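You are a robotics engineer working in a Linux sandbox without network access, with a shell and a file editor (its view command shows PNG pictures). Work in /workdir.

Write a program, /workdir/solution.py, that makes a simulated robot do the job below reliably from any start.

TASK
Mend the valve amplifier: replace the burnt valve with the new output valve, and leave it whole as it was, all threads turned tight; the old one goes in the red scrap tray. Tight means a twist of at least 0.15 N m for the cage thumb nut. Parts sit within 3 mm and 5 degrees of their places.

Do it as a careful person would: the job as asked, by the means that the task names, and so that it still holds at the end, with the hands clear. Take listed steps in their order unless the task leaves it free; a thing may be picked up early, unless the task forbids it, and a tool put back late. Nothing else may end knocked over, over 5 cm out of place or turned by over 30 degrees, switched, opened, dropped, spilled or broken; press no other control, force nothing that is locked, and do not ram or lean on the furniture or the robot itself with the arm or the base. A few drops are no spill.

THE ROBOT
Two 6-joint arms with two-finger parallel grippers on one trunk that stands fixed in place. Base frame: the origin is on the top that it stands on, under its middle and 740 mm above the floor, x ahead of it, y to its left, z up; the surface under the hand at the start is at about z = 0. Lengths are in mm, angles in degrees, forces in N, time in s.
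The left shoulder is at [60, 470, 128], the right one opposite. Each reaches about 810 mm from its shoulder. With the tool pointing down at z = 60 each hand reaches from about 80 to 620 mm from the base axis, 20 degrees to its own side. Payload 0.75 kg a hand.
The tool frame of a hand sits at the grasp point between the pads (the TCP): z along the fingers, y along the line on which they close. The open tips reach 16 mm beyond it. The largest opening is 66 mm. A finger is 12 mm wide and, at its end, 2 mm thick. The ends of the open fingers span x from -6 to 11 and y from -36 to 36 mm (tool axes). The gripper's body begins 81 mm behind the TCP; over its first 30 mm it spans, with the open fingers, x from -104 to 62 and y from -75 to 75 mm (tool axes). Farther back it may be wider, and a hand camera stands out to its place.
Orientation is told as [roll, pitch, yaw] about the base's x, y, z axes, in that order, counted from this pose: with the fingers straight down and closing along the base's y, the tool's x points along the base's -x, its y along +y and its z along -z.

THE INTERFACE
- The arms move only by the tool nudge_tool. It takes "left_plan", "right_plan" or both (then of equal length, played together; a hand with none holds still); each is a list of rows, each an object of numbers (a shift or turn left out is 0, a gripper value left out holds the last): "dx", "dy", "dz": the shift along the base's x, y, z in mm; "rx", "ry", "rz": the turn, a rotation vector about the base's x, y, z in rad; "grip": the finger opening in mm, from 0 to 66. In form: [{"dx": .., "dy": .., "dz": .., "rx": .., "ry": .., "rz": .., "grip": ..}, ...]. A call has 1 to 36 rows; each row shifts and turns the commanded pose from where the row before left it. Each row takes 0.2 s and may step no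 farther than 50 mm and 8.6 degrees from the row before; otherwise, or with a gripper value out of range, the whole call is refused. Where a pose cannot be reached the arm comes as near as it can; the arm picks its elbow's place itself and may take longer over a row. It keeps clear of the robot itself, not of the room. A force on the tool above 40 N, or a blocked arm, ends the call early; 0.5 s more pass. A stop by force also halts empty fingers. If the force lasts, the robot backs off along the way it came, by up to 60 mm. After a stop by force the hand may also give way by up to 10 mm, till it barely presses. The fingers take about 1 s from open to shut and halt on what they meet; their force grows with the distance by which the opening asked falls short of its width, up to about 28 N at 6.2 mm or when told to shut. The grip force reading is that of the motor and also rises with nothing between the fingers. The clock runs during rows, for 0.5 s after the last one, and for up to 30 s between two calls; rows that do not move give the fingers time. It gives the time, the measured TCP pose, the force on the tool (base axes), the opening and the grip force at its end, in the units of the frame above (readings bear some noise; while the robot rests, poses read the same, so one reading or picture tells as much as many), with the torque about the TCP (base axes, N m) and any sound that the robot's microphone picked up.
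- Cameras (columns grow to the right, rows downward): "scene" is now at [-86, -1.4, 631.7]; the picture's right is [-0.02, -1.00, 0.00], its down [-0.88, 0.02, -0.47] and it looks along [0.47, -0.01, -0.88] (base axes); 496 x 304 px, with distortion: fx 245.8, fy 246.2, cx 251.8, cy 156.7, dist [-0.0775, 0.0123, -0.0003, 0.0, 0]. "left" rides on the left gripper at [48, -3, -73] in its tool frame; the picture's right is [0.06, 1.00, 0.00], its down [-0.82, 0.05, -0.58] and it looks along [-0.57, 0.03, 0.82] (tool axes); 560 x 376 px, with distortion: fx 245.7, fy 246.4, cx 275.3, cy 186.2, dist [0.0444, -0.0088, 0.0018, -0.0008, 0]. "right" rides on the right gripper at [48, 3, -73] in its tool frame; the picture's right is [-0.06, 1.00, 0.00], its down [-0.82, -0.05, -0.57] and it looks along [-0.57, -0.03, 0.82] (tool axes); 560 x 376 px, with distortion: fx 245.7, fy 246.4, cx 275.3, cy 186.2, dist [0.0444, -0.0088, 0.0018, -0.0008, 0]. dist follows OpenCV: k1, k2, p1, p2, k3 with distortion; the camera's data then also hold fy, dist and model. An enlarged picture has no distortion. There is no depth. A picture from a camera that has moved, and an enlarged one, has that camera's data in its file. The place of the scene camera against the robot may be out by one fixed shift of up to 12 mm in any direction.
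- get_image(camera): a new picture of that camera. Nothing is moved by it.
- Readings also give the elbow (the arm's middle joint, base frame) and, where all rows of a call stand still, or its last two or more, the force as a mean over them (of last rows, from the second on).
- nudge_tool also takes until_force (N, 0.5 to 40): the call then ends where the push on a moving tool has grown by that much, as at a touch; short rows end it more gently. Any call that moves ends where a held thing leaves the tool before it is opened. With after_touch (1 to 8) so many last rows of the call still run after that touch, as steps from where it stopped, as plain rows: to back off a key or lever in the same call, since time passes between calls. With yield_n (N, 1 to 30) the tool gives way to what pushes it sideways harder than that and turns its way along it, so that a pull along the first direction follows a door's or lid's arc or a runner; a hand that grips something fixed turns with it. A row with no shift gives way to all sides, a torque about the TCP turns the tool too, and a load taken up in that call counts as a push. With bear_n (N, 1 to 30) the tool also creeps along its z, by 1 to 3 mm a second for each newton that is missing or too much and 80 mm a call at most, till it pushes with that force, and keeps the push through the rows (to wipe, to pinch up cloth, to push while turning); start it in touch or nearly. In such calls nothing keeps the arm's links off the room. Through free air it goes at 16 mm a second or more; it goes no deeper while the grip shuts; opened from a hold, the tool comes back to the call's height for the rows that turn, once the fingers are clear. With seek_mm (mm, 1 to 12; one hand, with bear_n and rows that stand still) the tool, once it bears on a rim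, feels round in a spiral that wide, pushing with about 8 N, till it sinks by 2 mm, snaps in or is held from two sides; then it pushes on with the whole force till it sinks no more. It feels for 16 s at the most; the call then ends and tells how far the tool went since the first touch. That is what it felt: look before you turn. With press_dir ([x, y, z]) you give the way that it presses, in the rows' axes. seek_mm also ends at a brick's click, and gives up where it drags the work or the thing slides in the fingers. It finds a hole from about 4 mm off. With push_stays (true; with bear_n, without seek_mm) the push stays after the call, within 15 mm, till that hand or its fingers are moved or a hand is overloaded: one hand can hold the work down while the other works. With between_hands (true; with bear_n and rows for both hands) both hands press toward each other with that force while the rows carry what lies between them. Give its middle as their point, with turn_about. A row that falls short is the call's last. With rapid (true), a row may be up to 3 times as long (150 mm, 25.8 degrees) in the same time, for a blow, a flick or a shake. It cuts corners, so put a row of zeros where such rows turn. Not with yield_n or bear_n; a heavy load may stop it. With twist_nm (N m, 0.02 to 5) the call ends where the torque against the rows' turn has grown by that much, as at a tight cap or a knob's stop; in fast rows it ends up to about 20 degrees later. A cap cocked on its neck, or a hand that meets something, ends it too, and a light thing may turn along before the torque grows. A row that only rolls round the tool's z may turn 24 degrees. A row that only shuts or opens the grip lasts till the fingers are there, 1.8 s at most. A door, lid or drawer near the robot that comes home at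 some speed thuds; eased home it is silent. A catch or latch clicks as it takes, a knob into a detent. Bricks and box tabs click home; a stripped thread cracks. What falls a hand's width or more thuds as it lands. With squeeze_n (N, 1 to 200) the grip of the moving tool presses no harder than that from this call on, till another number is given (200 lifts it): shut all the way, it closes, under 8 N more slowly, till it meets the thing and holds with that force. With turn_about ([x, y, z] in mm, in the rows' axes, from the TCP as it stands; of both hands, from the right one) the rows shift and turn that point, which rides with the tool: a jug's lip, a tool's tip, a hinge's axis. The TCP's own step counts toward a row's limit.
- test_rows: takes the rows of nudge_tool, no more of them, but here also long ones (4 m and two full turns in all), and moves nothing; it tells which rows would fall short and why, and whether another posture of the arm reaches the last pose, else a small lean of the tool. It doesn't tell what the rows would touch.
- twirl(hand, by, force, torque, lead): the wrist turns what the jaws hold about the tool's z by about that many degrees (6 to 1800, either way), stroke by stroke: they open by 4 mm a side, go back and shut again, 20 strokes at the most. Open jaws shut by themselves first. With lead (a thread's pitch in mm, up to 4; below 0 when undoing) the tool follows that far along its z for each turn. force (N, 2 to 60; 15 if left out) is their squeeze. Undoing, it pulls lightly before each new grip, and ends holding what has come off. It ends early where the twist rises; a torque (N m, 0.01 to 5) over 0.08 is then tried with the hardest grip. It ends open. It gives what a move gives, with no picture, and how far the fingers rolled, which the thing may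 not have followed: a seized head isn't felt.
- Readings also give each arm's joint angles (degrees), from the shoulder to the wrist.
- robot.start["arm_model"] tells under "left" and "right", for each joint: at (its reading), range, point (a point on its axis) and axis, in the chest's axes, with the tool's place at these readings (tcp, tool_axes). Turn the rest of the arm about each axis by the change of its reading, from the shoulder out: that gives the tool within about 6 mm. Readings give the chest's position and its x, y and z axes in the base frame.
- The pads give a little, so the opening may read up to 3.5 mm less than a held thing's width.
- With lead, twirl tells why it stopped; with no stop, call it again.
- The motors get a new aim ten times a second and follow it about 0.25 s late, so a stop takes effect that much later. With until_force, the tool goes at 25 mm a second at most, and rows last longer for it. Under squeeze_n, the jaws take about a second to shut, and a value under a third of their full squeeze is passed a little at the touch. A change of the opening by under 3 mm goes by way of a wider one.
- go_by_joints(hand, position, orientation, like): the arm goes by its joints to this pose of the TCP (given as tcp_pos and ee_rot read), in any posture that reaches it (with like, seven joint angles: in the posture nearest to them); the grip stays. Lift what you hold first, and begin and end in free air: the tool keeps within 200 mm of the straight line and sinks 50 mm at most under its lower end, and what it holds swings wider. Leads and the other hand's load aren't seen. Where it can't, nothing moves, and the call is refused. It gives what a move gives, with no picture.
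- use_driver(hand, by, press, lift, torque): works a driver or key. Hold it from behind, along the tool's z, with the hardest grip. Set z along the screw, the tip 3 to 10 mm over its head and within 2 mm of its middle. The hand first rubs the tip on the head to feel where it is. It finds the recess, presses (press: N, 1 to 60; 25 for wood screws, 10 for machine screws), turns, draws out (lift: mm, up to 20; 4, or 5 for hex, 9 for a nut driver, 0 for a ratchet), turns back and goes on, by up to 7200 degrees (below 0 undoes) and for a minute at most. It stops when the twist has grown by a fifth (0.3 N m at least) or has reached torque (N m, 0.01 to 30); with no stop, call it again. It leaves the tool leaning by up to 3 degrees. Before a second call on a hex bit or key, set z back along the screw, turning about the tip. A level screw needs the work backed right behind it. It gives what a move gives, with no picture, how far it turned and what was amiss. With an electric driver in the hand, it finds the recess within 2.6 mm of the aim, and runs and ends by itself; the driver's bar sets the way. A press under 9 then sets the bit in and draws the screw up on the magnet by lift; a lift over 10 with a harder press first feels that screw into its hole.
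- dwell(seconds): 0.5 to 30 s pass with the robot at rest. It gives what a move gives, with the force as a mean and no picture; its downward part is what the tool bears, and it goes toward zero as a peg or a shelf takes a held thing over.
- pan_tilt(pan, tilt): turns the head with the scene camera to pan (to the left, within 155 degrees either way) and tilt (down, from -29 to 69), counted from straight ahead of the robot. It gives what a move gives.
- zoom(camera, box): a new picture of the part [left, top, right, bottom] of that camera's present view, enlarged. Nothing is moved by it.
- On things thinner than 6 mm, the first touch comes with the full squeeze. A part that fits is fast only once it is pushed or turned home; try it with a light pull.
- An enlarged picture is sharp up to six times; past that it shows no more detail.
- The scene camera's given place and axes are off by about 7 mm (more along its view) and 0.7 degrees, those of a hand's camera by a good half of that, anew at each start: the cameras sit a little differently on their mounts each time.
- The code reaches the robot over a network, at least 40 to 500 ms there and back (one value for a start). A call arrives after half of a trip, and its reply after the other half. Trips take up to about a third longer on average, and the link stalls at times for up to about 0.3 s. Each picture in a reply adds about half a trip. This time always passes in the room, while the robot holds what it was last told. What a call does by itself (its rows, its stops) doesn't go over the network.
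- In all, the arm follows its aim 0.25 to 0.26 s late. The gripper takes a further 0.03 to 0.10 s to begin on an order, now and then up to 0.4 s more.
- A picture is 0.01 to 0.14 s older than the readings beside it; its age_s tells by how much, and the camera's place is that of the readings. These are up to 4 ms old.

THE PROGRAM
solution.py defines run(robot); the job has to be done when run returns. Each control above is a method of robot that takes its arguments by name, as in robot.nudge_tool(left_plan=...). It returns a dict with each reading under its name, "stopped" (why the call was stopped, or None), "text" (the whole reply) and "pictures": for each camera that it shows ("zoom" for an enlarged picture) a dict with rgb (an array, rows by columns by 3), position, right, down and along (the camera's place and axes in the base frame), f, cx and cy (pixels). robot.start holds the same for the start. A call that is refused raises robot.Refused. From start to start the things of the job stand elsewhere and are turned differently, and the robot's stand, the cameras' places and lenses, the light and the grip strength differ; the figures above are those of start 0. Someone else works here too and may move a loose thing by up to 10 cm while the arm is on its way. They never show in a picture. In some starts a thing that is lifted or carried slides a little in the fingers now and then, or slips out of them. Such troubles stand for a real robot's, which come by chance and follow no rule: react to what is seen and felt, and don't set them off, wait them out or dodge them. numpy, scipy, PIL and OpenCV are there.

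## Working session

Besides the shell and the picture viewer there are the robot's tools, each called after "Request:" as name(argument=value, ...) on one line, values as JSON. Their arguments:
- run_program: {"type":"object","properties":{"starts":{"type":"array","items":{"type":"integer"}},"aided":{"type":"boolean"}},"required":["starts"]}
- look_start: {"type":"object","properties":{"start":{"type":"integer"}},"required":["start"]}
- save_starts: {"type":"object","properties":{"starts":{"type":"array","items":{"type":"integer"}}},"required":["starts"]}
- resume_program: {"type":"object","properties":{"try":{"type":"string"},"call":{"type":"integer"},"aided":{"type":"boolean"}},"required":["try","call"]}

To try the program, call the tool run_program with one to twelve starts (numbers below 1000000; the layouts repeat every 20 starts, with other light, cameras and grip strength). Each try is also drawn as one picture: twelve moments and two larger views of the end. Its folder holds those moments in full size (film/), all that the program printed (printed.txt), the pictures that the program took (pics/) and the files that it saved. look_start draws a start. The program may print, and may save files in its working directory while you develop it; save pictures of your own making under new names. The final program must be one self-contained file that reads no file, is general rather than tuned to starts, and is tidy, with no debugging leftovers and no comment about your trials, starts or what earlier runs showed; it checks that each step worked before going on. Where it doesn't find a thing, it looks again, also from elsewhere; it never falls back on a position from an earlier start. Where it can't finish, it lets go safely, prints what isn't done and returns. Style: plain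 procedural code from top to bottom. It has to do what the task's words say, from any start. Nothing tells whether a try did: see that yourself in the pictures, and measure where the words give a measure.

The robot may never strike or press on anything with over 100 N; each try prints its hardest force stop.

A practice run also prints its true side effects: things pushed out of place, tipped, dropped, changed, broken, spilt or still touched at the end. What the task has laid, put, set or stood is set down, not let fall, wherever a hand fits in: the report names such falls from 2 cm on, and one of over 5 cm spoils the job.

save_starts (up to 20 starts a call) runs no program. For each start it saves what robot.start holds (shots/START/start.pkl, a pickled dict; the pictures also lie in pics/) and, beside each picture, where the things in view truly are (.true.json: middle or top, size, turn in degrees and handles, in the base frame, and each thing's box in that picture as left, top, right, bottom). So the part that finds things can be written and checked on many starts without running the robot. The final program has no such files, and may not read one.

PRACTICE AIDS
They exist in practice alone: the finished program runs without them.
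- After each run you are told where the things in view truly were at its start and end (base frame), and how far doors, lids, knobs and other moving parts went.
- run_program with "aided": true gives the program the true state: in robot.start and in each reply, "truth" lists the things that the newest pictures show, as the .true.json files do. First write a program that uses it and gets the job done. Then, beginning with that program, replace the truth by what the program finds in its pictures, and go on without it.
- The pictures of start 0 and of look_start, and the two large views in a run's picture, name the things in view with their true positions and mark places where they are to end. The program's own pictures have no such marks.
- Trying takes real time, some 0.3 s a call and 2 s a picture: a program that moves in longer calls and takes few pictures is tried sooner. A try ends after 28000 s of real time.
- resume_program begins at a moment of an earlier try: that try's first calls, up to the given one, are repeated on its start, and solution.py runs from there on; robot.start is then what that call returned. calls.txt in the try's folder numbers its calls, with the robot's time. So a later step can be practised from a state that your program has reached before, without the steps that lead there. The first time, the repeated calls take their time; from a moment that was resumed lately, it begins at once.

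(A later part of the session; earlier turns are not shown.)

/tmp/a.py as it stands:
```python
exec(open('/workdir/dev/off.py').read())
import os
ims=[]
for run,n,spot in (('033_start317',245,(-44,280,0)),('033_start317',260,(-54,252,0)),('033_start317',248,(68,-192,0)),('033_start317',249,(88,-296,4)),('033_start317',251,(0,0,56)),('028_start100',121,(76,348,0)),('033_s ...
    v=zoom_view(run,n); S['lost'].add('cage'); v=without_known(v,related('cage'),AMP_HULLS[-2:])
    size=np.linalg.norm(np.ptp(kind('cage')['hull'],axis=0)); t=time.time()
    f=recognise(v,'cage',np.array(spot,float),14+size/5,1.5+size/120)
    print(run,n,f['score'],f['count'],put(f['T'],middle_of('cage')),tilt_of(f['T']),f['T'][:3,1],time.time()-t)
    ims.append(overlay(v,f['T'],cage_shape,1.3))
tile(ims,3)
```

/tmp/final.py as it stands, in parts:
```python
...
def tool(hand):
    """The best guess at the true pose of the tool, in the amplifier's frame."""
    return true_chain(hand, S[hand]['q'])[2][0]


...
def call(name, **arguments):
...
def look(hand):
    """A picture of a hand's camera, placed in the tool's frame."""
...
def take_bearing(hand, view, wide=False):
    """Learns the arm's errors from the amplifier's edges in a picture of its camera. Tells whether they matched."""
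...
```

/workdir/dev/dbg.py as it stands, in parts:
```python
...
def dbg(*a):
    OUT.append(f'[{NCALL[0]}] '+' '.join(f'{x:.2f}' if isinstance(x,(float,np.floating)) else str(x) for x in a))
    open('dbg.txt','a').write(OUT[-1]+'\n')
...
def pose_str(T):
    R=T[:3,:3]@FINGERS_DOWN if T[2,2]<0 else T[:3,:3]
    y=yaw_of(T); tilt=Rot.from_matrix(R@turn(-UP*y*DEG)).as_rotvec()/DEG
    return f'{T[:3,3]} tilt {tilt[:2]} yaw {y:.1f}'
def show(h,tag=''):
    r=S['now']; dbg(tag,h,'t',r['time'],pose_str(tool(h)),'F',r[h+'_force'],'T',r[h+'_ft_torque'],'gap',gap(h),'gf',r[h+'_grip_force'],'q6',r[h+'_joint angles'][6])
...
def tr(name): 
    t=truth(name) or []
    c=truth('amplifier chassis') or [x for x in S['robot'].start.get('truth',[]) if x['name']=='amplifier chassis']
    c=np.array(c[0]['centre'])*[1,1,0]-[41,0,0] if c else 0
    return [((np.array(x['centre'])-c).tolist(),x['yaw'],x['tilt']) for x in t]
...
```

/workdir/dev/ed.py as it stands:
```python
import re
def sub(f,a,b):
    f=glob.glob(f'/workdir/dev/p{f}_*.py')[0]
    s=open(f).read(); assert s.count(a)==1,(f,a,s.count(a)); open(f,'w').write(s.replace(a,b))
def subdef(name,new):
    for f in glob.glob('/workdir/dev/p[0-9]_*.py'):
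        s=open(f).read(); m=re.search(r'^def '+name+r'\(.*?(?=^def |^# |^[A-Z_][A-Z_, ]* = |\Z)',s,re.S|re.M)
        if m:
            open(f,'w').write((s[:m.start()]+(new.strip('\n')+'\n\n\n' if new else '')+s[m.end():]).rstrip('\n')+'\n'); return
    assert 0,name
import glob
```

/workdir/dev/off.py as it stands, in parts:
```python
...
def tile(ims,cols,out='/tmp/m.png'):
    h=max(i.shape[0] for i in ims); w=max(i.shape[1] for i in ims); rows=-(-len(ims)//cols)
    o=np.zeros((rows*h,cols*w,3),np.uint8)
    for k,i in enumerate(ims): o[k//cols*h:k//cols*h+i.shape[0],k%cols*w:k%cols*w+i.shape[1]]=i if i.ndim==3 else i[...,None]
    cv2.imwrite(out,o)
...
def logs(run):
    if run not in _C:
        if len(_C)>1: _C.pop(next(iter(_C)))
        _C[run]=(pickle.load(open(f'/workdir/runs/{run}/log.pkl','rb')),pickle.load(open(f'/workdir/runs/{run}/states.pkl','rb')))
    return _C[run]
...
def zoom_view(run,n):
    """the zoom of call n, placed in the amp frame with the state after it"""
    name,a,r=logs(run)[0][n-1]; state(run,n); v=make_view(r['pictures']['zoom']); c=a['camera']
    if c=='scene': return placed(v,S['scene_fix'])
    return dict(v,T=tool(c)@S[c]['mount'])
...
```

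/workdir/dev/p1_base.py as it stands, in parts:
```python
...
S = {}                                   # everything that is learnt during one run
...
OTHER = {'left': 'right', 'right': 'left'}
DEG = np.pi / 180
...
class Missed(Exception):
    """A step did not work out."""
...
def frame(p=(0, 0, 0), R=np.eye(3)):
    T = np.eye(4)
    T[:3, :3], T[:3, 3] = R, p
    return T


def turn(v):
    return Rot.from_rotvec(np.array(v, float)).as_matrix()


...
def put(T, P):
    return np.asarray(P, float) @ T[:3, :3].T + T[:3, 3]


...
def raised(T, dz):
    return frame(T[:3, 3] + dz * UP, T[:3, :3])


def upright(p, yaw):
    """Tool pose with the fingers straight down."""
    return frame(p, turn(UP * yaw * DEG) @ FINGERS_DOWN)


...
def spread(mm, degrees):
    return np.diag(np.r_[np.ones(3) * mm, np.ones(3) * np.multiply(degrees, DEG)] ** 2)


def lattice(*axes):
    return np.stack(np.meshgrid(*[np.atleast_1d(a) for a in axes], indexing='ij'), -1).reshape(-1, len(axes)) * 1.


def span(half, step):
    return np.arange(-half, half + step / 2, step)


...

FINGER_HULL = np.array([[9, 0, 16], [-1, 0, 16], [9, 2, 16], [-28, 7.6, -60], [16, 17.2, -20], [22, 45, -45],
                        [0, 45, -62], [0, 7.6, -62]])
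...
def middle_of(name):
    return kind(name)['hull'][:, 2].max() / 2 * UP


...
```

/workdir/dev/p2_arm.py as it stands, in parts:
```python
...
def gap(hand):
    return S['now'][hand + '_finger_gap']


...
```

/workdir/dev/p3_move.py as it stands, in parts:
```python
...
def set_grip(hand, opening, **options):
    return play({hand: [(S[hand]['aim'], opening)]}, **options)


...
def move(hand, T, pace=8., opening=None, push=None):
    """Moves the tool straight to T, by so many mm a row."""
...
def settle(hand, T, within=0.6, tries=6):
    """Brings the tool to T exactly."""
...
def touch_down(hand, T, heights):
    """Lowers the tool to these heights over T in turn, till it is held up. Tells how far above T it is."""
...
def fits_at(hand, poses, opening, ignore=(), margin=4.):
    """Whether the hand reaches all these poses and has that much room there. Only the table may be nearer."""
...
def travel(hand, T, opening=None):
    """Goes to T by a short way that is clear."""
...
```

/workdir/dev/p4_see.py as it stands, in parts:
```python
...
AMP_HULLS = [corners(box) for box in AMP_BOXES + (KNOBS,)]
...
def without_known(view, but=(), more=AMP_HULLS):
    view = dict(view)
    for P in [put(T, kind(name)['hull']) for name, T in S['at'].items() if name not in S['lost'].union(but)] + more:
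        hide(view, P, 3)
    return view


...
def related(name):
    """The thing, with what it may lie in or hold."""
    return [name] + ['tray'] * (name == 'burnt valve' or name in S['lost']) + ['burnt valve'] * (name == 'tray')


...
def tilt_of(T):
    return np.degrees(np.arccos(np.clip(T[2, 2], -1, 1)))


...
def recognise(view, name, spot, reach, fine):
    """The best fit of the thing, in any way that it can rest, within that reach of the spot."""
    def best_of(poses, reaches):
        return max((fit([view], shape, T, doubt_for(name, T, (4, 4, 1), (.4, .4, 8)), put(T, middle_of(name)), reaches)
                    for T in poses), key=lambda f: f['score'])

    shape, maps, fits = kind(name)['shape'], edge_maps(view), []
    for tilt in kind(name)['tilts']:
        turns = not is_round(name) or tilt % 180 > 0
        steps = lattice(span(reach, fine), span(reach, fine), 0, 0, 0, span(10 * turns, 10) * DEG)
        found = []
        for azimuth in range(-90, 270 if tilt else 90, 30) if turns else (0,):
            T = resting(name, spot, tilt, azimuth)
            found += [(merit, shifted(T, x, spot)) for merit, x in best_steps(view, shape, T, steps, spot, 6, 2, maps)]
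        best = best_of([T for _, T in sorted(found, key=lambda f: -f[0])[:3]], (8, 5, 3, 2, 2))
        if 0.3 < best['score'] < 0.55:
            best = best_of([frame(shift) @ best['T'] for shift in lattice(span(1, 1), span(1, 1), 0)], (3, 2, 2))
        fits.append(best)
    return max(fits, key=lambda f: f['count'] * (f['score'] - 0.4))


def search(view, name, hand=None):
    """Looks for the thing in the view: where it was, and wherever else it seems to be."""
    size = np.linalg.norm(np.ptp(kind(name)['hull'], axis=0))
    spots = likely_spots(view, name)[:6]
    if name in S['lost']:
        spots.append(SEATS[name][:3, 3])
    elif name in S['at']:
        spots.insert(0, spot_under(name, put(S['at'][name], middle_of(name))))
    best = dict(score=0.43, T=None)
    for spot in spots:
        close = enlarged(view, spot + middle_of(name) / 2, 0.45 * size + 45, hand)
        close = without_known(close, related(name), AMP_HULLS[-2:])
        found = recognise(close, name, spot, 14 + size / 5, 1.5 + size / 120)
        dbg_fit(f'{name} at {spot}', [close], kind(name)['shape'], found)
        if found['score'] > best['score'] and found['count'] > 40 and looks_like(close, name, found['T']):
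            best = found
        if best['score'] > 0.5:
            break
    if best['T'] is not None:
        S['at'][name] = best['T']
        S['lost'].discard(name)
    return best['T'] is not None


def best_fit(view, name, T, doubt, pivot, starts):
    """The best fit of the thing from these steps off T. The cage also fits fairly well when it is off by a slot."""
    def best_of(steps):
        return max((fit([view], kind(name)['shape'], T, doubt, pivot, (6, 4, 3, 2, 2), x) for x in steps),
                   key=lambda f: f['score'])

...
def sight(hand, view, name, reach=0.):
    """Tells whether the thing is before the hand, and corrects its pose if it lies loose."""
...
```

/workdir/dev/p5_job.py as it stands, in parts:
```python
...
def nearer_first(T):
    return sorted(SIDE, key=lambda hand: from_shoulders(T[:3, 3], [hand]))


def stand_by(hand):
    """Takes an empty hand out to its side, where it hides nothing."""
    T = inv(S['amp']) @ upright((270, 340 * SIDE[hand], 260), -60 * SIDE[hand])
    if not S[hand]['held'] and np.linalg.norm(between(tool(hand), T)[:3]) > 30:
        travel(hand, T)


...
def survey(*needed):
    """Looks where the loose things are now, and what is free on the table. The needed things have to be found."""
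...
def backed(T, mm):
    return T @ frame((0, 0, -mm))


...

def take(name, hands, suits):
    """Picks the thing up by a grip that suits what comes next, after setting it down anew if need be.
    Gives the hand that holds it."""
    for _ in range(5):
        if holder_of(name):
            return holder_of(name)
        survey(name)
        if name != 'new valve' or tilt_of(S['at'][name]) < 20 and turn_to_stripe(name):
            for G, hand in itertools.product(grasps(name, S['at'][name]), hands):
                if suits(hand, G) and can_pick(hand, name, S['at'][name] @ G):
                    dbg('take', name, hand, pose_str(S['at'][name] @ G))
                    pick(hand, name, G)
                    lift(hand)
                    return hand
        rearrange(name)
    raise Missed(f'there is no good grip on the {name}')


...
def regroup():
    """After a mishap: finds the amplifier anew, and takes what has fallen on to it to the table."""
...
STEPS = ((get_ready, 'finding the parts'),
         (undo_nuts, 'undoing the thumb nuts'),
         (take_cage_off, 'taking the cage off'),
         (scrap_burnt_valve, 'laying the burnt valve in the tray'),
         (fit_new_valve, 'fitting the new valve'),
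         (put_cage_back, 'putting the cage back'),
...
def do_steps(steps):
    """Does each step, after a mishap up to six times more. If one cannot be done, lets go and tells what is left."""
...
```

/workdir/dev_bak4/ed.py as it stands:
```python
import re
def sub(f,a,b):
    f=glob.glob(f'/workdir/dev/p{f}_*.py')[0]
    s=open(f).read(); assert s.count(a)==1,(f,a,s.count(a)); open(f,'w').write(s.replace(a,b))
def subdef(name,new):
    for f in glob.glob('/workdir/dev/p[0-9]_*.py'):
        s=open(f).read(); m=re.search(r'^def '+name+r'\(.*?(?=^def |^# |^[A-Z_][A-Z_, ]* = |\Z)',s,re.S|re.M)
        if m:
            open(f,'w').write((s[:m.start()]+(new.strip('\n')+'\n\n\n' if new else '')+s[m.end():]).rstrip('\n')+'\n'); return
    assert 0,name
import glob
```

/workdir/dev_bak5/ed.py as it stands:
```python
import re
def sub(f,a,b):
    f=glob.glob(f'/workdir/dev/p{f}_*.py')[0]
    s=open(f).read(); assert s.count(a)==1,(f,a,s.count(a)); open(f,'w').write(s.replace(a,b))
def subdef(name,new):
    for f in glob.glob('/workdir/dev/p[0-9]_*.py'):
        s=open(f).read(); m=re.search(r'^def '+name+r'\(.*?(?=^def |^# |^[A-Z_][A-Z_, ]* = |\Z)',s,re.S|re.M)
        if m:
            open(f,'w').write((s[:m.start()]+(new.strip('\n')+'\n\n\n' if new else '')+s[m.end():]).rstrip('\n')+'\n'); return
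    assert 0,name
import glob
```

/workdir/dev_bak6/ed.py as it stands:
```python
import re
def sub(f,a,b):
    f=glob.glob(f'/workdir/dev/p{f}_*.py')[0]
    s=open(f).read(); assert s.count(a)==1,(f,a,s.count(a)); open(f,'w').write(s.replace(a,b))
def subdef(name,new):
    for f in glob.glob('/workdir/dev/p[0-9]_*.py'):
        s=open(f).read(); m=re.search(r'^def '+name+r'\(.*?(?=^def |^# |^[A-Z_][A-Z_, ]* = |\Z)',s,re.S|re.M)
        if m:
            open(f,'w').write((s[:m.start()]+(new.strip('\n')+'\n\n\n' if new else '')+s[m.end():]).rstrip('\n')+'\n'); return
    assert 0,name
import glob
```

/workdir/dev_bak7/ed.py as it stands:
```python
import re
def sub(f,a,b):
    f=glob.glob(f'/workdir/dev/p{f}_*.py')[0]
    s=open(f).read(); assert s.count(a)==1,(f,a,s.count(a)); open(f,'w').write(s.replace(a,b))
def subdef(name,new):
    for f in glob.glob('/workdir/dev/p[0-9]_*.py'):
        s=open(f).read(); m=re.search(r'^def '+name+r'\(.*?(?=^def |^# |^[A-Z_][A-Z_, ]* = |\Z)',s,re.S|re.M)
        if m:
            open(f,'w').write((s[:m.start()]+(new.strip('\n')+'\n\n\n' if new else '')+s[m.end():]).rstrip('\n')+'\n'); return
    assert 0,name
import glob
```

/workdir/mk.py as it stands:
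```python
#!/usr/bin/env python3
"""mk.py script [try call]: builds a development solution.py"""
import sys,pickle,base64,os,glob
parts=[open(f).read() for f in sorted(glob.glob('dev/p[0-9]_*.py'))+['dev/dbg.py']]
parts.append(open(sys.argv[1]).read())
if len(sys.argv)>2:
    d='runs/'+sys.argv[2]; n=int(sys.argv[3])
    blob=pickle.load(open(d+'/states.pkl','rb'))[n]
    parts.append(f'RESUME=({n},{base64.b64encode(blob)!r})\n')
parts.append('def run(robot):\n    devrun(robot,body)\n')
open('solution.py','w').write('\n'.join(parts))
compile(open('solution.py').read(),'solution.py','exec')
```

View /tmp/m.png

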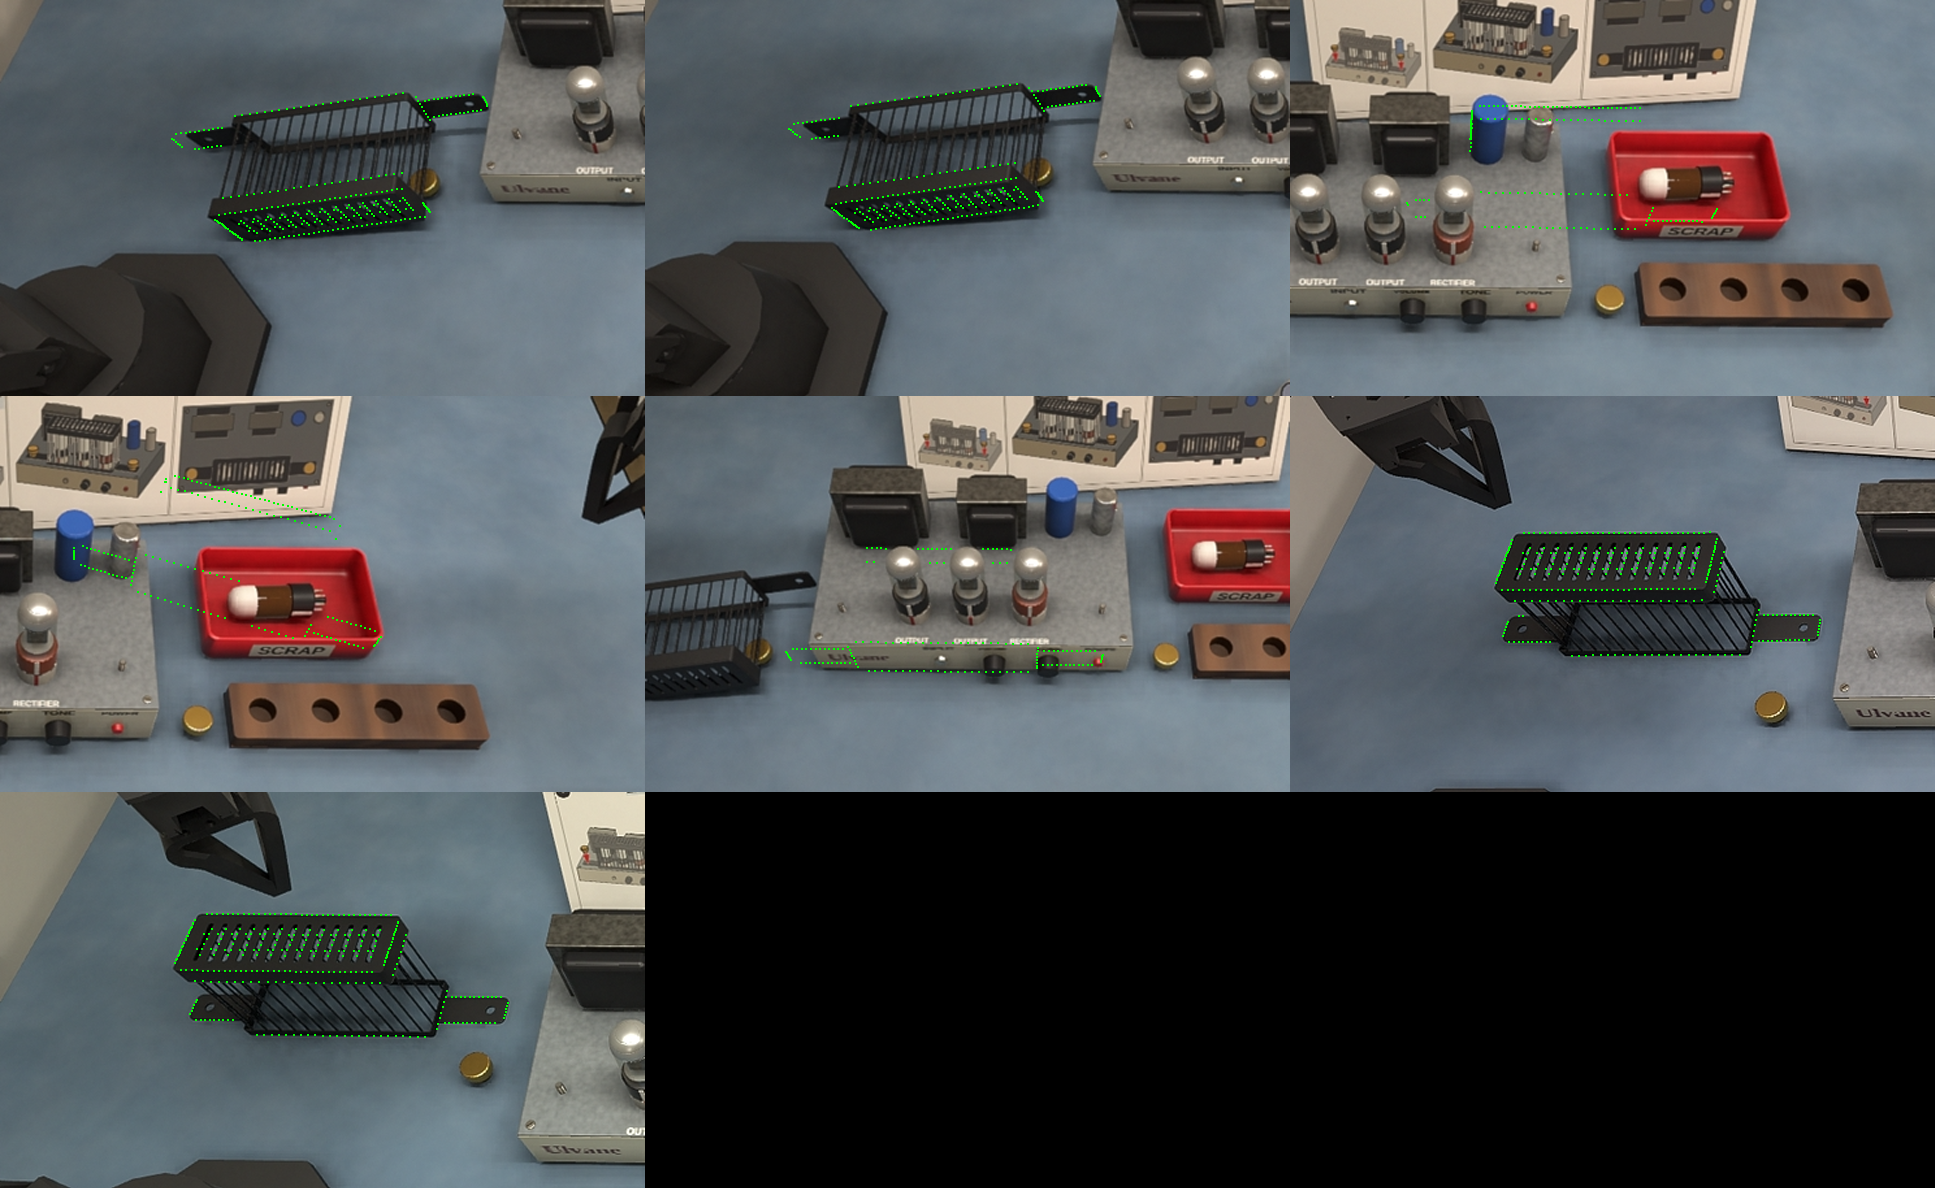

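```bash
cd /workdir; cat > /tmp/e.py <<'E'
import glob; exec(open('/workdir/dev/ed.py').read())
sub(4,"""        if 0.3 < best['score'] < 0.55:
            best = best_of(""","""        if name == 'cage' and best['score'] < 0.75:
            askew = lattice(0, 0, 5, *[span(6, 6) * DEG] * 2, 0)
            best = best_fit(view, name, best['T'], spread(6, 5), put(best['T'], middle_of(name)), askew)
        elif 0.3 < best['score'] < 0.55:
            best = best_of(""")
sub(4,'''"""The best fit of the thing, in any way that it can rest, within that reach of the spot."""''','''"""The best fit of the thing, in any way that it can rest, within that reach of the spot.
    A cage that has fallen may also rest askew on something."""''')
sub(4,"best = dict(score=0.43, T=None)","best = dict(score=0.55 if name == 'cage' else 0.43, T=None)")
E
python3 /tmp/e.py; rm -f /tmp/m.png; python3 /tmp/a.py
```

```text
033_start317 245 0.526139195724469 325 [-15.58 291.8   27.62] 89.94248608526 [ 0.17 -0.99  0.  ] 1.9920783042907715
033_start317 260 0.5321915521172786 325 [-15.93 290.92  28.39] 89.82968563717017 [ 0.16 -0.99  0.01] 1.95796537399292
033_start317 248 0.3996974123080736 174 [ 101.95 -152.1    28.91] 87.46482826773253 [ 0.01  1.   -0.01] 1.8922150135040283
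033_start317 249 0.33659845020845 274 [  32.78 -223.39   54.08] 5.25626315290365 [ 0.02  1.   -0.03] 1.901947259902954
033_start317 251 0.4423640549204726 152 [-16.87  17.33  85.42] 87.0077976079317 [ 0.04  1.   -0.  ] 1.872171401977539
028_start100 121 0.8931656492285543 340 [ 62.   325.66  48.21] 0.30807675210810836 [-0.    1.    0.01] 1.7314729690551758
033_start304 115 0.8797876049440885 337 [105.15 342.04  48.18] 0.2139208360857616 [-0.  1.  0.] 1.5632448196411133
```

```bash
cd /workdir; cat > /tmp/e.py <<'E'
import glob; exec(open('/workdir/dev/ed.py').read())
sub(4,"askew = lattice(0, 0, 5, *[span(6, 6) * DEG] * 2, 0)","askew = lattice(0, 0, 0, *[span(7, 7) * DEG] * 3)")
E
python3 /tmp/e.py; rm -f /tmp/m.png; python3 /tmp/a.py
cat > /tmp/b.py <<'E'
exec(open('/workdir/dev/off.py').read())
v=zoom_view('033_start317',245); S['lost'].add('cage'); v=without_known(v,related('cage'),AMP_HULLS[-2:])
T=np.array([[0.02,0.07,-1,25.3],[-0.16,-0.98,-0.07,292],[-0.98,0.16,-0.01,38],[0,0,0,1]]); T[:3,:3]=Rot.from_matrix(T[:3,:3]).as_matrix()
f=best_fit(v,'cage',T,spread(6,5),put(T,middle_of('cage')),lattice(span(3,3),span(3,3),0,0,0,0)); print(f['score'],put(f['T'],middle_of('cage')),f['T'])
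E
python3 /tmp/b.py
```

```text
033_start317 245 0.5846447552808615 341 [-18.57 296.91  30.55] 90.74311847111447 [ 0.03 -0.98  0.19] 2.450878620147705
033_start317 260 0.5874529326835215 341 [-18.83 296.66  31.06] 90.71582184350112 [ 0.03 -0.98  0.19] 2.2476208209991455
033_start317 248 0.39717617230688024 178 [ 101.77 -152.13   29.08] 87.59510693169415 [ 0.    1.   -0.01] 2.237579822540283
033_start317 249 0.34503065800253874 275 [  35.25 -220.75   51.02] 5.0792144682571 [-0.    1.    0.02] 2.2694149017333984
033_start317 251 0.46652227204796554 153 [-17.83  19.25  85.54] 89.77069584975658 [ 0.01  1.   -0.02] 2.2656893730163574
028_start100 121 0.8931656492285543 340 [ 62.   325.66  48.21] 0.30807675210810836 [-0.    1.    0.01] 1.8355748653411865
033_start304 115 0.8797876049440885 337 [105.15 342.04  48.18] 0.2139208360857616 [-0.  1.  0.] 1.7629098892211914
0.7624105133855801 [-21.61 288.12  36.78] [[  0.01   0.08  -1.    26.24]
 [ -0.12  -0.99  -0.08 291.98]
 [ -0.99   0.12   0.    36.73]
 [  0.     0.     0.     1.  ]]
```

```bash
cd /workdir; cat > /tmp/e.py <<'E'
import glob; exec(open('/workdir/dev/ed.py').read())
sub(4,"""            askew = lattice(0, 0, 0, *[span(7, 7) * DEG] * 3)
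            best = best_fit(view, name, best['T'], spread(6, 5), put(best['T'], middle_of(name)), askew)
""","""            nearer, askew = frame(-12 * view['T'][:3, 2]) @ best['T'], lattice(0, 0, 0, *[span(7, 7) * DEG] * 3)
            best = best_fit(view, name, nearer, spread(12, 6), put(nearer, middle_of(name)), askew)
""")
E
python3 /tmp/e.py; rm -f /tmp/m.png; python3 /tmp/a.py
```

```text
033_start317 245 0.7630969638279734 337 [-21.39 288.44  36.39] 89.99454619057512 [ 0.08 -0.99  0.12] 2.5554850101470947
033_start317 260 0.7475988231041457 337 [-20.99 288.83  35.83] 90.05786344236343 [ 0.08 -0.99  0.12] 2.3481435775756836
033_start317 248 0.3917031023247169 173 [  92.47 -153.46   40.02] 87.79867006134334 [-0.04  1.   -0.03] 2.265085220336914
033_start317 249 0.34299271596162456 275 [  30.74 -222.48   56.85] 5.178589591829337 [ 0.01  1.   -0.02] 2.5431745052337646
033_start317 251 0.4910457665383778 154 [-19.66  18.82  88.73] 89.88910115394727 [ 0.02  1.   -0.03] 2.6154403686523438
028_start100 121 0.8931656492285543 340 [ 62.   325.66  48.21] 0.30807675210810836 [-0.    1.    0.01] 2.2510597705841064
033_start304 115 0.8797876049440885 337 [105.15 342.04  48.18] 0.2139208360857616 [-0.  1.  0.] 2.1757004261016846
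```

```bash
cd /workdir; cat > /tmp/e.py <<'E'
import glob; exec(open('/workdir/dev/ed.py').read())
sub(5,'''def take(name, hands, suits):''','''def tip_up_cage():
    """Stands the cage up from its side: the fingertips press on it near its rim, and draw that down to the table."""
    def tipped(P, degrees):
        T = S['at']['cage']
        R = turn(-T[:3, 1] * [1, 1, 0] * degrees * DEG)
        pivot, tip = put(T, (27, 0, 0)) * [1, 1, 0], put(P, (4, 0, 16))
        return frame(pivot + R @ (tip - pivot) - tip) @ P

    for lean, azimuth, hand in itertools.product((35, 25, 45, 15), (0, 180), nearer_first(S['at']['cage'])):
        G = frame((-27, 0, 10), turn((0, -(90 + lean) * DEG, 0)) @ upright(np.zeros(3), azimuth)[:3, :3]) @ frame((-4, 0, -16))
        first = S['at']['cage'] @ G
        if fits_at(hand, [first, raised(first, 40), tipped(first, 75), backed(tipped(first, 75), 40)], 40, ['cage']):
            break
    else:
        raise Missed('the cage lies out of reach')
    dbg('tip', hand, lean, azimuth, pose_str(first))
    stand_by(OTHER[hand])
    travel(hand, raised(first, 40), 40)
    view = look(hand)
    take_bearing(hand, view)
    if not sight(hand, view, 'cage', 12):
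        raise Missed('the cage is not where it was')
    settle(hand, raised(S['at']['cage'] @ G, 12), 2)
    touch_down(hand, S['at']['cage'] @ G, (4, 0, -4))
    for _ in range(11):
        move(hand, tipped(tool(hand), 7), push=6)
        show(hand, 'tipping'); dbg(tr('valve cage')); look(hand)
    move(hand, backed(tool(hand), 40), 5, push=0)
    S['lost'].add('cage')


def take(name, hands, suits):''')
sub(5,"""        if name != 'new valve' or tilt_of""","""        if name == 'cage' and tilt_of(S['at'][name]) > 45:
            tip_up_cage()
            continue
        if name != 'new valve' or tilt_of""")
E
python3 /tmp/e.py
cat > dev/h6.py <<'E'
def body():
    regroup()
    tip_up_cage()
    survey('cage'); dbg(tr('valve cage'))
E
./mk.py dev/h6.py 033_start317 232
```

```text
(no output)
```

Request:
resume_program(try="033_start317", call=232, aided=true)

```text
start 317: the program ran to its end; ended at 539 s after 49 calls; force stops 0; side effects: none; picture: runs/036_start317/film.png
truly, at the start (base frame, mm): valve cage middle [252.0, 50.0, 104.0], turned -90.0 degrees; output valve middle [252.0, 104.0, 100.0], turned -90.0 degrees; output valve middle [139.0, -160.0, 43.0], turned 107.0 degrees; rectifier valve middle [252.0, -4.0, 100.0], turned -90.0 degrees; cage thumb nut middle [252.0, 172.0, 68.0], turned -90.0 degrees; cage thumb nut middle [252.0, -72.0, 68.0], turned -90.0 degrees; burnt valve middle [252.0, 50.0, 100.0], turned -90.0 degrees; red scrap tray top [345.0, -225.0, 4.0], turned -90.0 degrees; amplifier chassis middle [293.0, 50.0, 62.0], turned -90.0 degrees; scrap tray middle [345.0, -225.0, 17.0], turned -90.0 degrees; valve holder middle [235.0, -270.0, 10.0], turned 0.0 degrees; leaflet middle [541.0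, -75.0, 133.0], turned -86.0 degrees
truly, at the end (base frame, mm): valve cage middle [292.0, 346.0, 48.0], turned -85.0 degrees; output valve middle [252.0, 104.0, 100.0], turned -90.0 degrees; output valve middle [252.0, 50.0, 100.0], turned -90.0 degrees; rectifier valve middle [252.0, -4.0, 100.0], turned -90.0 degrees; cage thumb nut middle [229.0, 259.0, 10.0], turned -51.0 degrees; cage thumb nut middle [228.0, -138.0, 10.0], turned 144.0 degrees; burnt valve middle [345.0, -219.0, 19.0], turned 11.0 degrees; red scrap tray top [345.0, -225.0, 4.0], turned -90.0 degrees; valve holder middle [235.0, -270.0, 10.0], turned 0.0 degrees; scrap tray middle [345.0, -225.0, 17.0], turned -90.0 degrees; amplifier chassis middle [293.0, 50.0, 62.0], turned -90.0 degrees; leaflet middle [541.0, -75.0, 133.0], turned -86.0 degrees
```

```bash
cd /workdir; tail -36 runs/036_start317/dbg.txt | cut -c1-200; rm -f /tmp/m.png; cat > /tmp/a.py <<'E'
exec(open('/workdir/dev/off.py').read())
run='036_start317'
L=logs(run)[0]
ims=[list(r['pictures'].values())[0]['rgb'][:,:,::-1] for nm,a,r in L if nm=='get_image' and a['camera']!='scene'][-12::2]
tile([cv2.resize(i,None,fx=.7,fy=.7) for i in ims],3)
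E
python3 /tmp/a.py
```

```text
[245] tip left 35 180 [ 28.47 297.    73.96] tilt [-9.63 34.32] yaw 4.7
[245] travel left 0 [[28.0, 297.0, 114.0]] ends [161.73  36.83] 14
[247] bearing left score 0.63 n 41 x [-1.36  0.01  0.62] [-0.07  0.1  -0.06]
[247] sight cage score 0.95 n 43 x [-1.06 -0.57 -1.21] [-0.09  0.02 -0.25]
[248] settled left 1 1.39 [ 0.8  -0.24  5.45  0.45 -0.36  0.13]
[251] touched left -4 [-4.34  1.07 -3.3   0.9   0.86 -0.58] [3.6, 1.5, 25.7]
[252] tipping left t 515.10 [ 43.9  299.11  69.13] tilt [-9.12 32.82] yaw 4.1 F [-6.1, 0.5, 3.6] T [0.06, 0.03, 0.09] gap 40.00 gf 0.00 q6 13.60
[252] [([-10.0, 285.0, 42.0], -80.0, 70)]
[254] tipping left t 516.40 [ 55.38 301.39  63.71] tilt [-8.17 31.86] yaw 3.3 F [-3.2, 0.5, 8.3] T [0.14, 0.24, 0.06] gap 39.80 gf 0.10 q6 13.20
[254] [([1.0, 287.0, 49.0], -80.0, 57)]
[256] tipping left t 517.70 [ 68.02 304.07  57.91] tilt [-7.66 30.72] yaw 3.1 F [-2.4, 1.7, 8.2] T [-0.18, 0.19, 0.15] gap 40.00 gf 0.50 q6 12.80
[256] [([12.0, 289.0, 53.0], -80.0, 44)]
[258] tipping left t 519.00 [ 76.82 306.93  46.69] tilt [-6.62 30.23] yaw 2.5 F [-5.4, 1.4, 2.4] T [-0.01, 0.13, 0.08] gap 40.00 gf 0.10 q6 12.40
[258] [([22.0, 292.0, 55.0], -82.0, 27)]
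[260] tipping left t 520.30 [ 85.28 309.13  33.63] tilt [-5.84 29.33] yaw 1.9 F [-2.7, -0.1, 1.4] T [-0.02, 0.11, 0.09] gap 40.00 gf 0.20 q6 11.80
[260] [([40.0, 296.0, 48.0], -85.0, 0)]
[262] tipping left t 521.50 [ 90.34 310.67  20.05] tilt [-5.17 28.92] yaw 1.2 F [-5.7, 0.2, 1.8] T [-0.01, 0.13, 0.08] gap 40.00 gf 0.10 q6 11.00
[262] [([40.0, 296.0, 48.0], -85.0, 0)]
[264] tipping left t 522.80 [ 91.56 311.3   15.91] tilt [-5.   28.74] yaw 1.0 F [-1.6, -1.0, 25.6] T [0.57, 0.46, 0.17] gap 39.90 gf 0.10 q6 10.90
[264] [([40.0, 296.0, 48.0], -85.0, 0)]
[266] tipping left t 524.10 [ 91.66 311.35  15.75] tilt [-4.93 28.64] yaw 1.1 F [-4.7, -0.1, 33.1] T [0.62, 0.57, 0.05] gap 39.40 gf 0.00 q6 10.90
[266] [([40.0, 296.0, 48.0], -85.0, 0)]
[268] tipping left t 525.40 [ 91.75 311.16  15.82] tilt [-4.84 28.6 ] yaw 1.0 F [-4.6, -0.1, 34.3] T [0.65, 0.41, 0.08] gap 39.40 gf 0.10 q6 11.00
[268] [([40.0, 296.0, 48.0], -85.0, 0)]
[270] tipping left t 526.70 [ 91.72 311.24  15.8 ] tilt [-4.82 28.64] yaw 1.0 F [-5.6, 1.2, 35.8] T [0.65, 0.41, 0.09] gap 39.90 gf 0.00 q6 11.00
[270] [([40.0, 296.0, 48.0], -85.0, 0)]
[272] tipping left t 528.00 [ 91.6  311.18  15.72] tilt [-4.82 28.64] yaw 1.0 F [-5.7, 0.8, 35.6] T [0.69, 0.34, 0.05] gap 39.90 gf 0.10 q6 11.00
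[272] [([40.0, 296.0, 48.0], -85.0, 0)]
[274] travel left 0 [[8.0, 295.0, 260.0]] ends [ 29.89 163.89] 14
[277] tray at [  92.09 -275.35    0.  ] score 0.68 n 160 x [-0.85 -0.8  -0.34] [0.18 0.   0.25]
[278] left nut at [-23.21 211.56   0.  ] score 0.64 n 86 x [0.84 0.56 0.09] [-0.04  0.02 -0.  ]
[279] right nut at [ -25.17 -188.97    0.  ] score 0.61 n 84 x [-0.16 -0.1   0.  ] [ 0.02  0.03 -0.  ]
[280] burnt valve at [  91.58 -269.11    4.  ] score 0.70 n 164 x [-1.25  1.11 -0.19] [0.08 0.02 0.54]
[281] cage at [ 52. 332.   0.] score 0.85 n 341 x [-2.72 -1.22 -0.06] [0.34 0.07 4.96]
[281] survey {'tray': '[  92.04 -275.29   -0.34] tilt [0.18 0.  ] yaw 0.2', 'left nut': '[-24.09 210.4    0.09] tilt [-0.04  0.02] yaw 0.0', 'right nut': '[ -25.23 -188.95    0.  ] tilt [0.02 0.03] ya
[281] [([40.0, 296.0, 48.0], -85.0, 0)]
```

View /tmp/m.png

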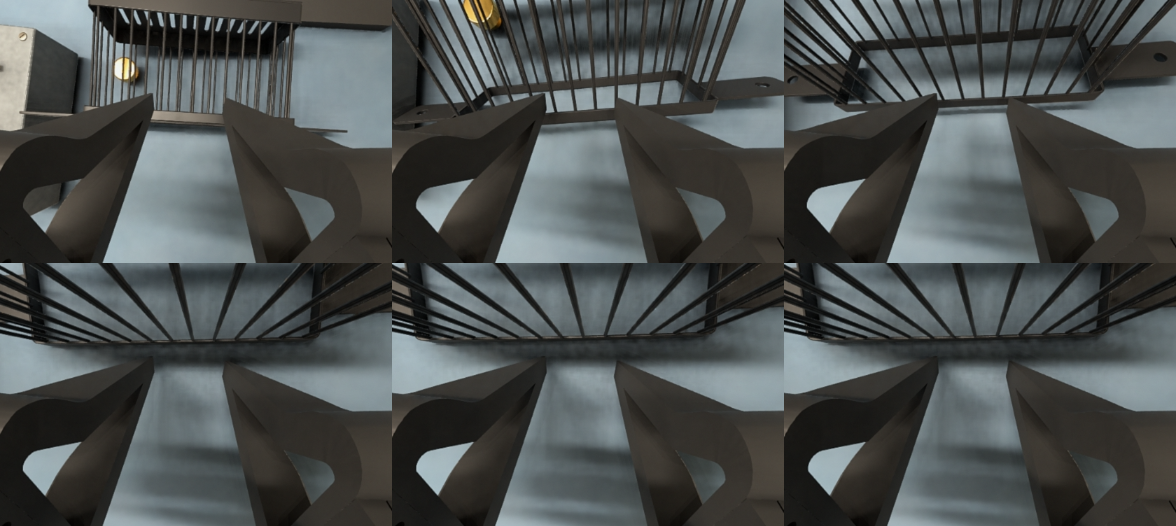

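```bash
cd /workdir; cat > /tmp/e.py <<'E'
import glob; exec(open('/workdir/dev/ed.py').read())
subdef('tip_up_cage','''
def tip_up_cage():
    """Stands the cage up from its side: the fingertips press on it near its rim, and draw that down to the table."""
    def tipped(P, degrees):
        T, tip = S['at']['cage'], put(P, FINGERTIPS)
        pivot = put(T, (27, 0, 0)) * [1, 1, 0]
        return frame(pivot + turn(-T[:3, 1] * [1, 1, 0] * degrees * DEG) @ (tip - pivot) - tip) @ P

    for lean, side, hand in itertools.product((35, 25, 45, 15), (0, 180), nearer_first(S['at']['cage'])):
        G = frame((-27, 0, 10), turn((0, -(90 + lean) * DEG, 0))) @ upright(np.zeros(3), side) @ frame(-FINGERTIPS)
        first = S['at']['cage'] @ G
        if fits_at(hand, [first, raised(first, 40), tipped(first, 75), backed(tipped(first, 75), 40)], 40, ['cage']):
            break
    else:
        raise Missed('the cage lies out of reach')
    dbg('tip', hand, lean, side, pose_str(first))
    stand_by(OTHER[hand])
    travel(hand, raised(first, 40), 40)
    view = look(hand)
    take_bearing(hand, view)
    if not sight(hand, view, 'cage', 12):
        raise Missed('the cage is not where it was')
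    settle(hand, raised(S['at']['cage'] @ G, 12), 2)
    touch_down(hand, S['at']['cage'] @ G, (4, 0))
    for _ in range(20):
        if put(tool(hand), FINGERTIPS)[2] > 18:
            move(hand, tipped(tool(hand), 3), push=6)
            show(hand, 'tipping')
    move(hand, backed(tool(hand), 40), 5, push=0)
    S['lost'].add('cage')
''')
sub(5,"@ frame((-4, 0, -16))\n        if fits_at(hand, [raised(T, 12)","@ frame(-FINGERTIPS)\n        if fits_at(hand, [raised(T, 12)")
sub(1,"FINGER_HULL = np.array(","FINGERTIPS = np.array([4., 0., 16.])\nFINGER_HULL = np.array(")
E
python3 /tmp/e.py
cat > dev/g2.py <<'E'
# practice only: lets go of carried things at random, to try the recovery
_follow=follow
RNG=np.random.default_rng(); DROPPED=[]
CHANCE={'cage':.35,'left nut':.12,'right nut':.12,'new valve':.4,'burnt valve':.3}
def follow(hand,Q,opening=None,push=None):
    name=S[hand]['held']
    if name and len(Q)>7 and push is None and len(DROPPED)<3 and name not in DROPPED and RNG.random()<CHANCE[name]:
        DROPPED.append(name)
        _follow(hand,Q[:RNG.integers(3,len(Q))],opening,push)
        dbg('DROP',name,pose_str(tool(hand)@S[hand]['hold']))
        call('nudge_tool',**{hand+'_plan':[dict(grip=min(gap(hand)+8,66))]})
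        set_grip(hand,0)
        raise Missed('dropped, and held again')
    return _follow(hand,Q,opening,push)
def body():
    do_steps(STEPS)
E
./mk.py dev/g2.py; cp -r dev dev_bak8
```

```text
(no output)
```

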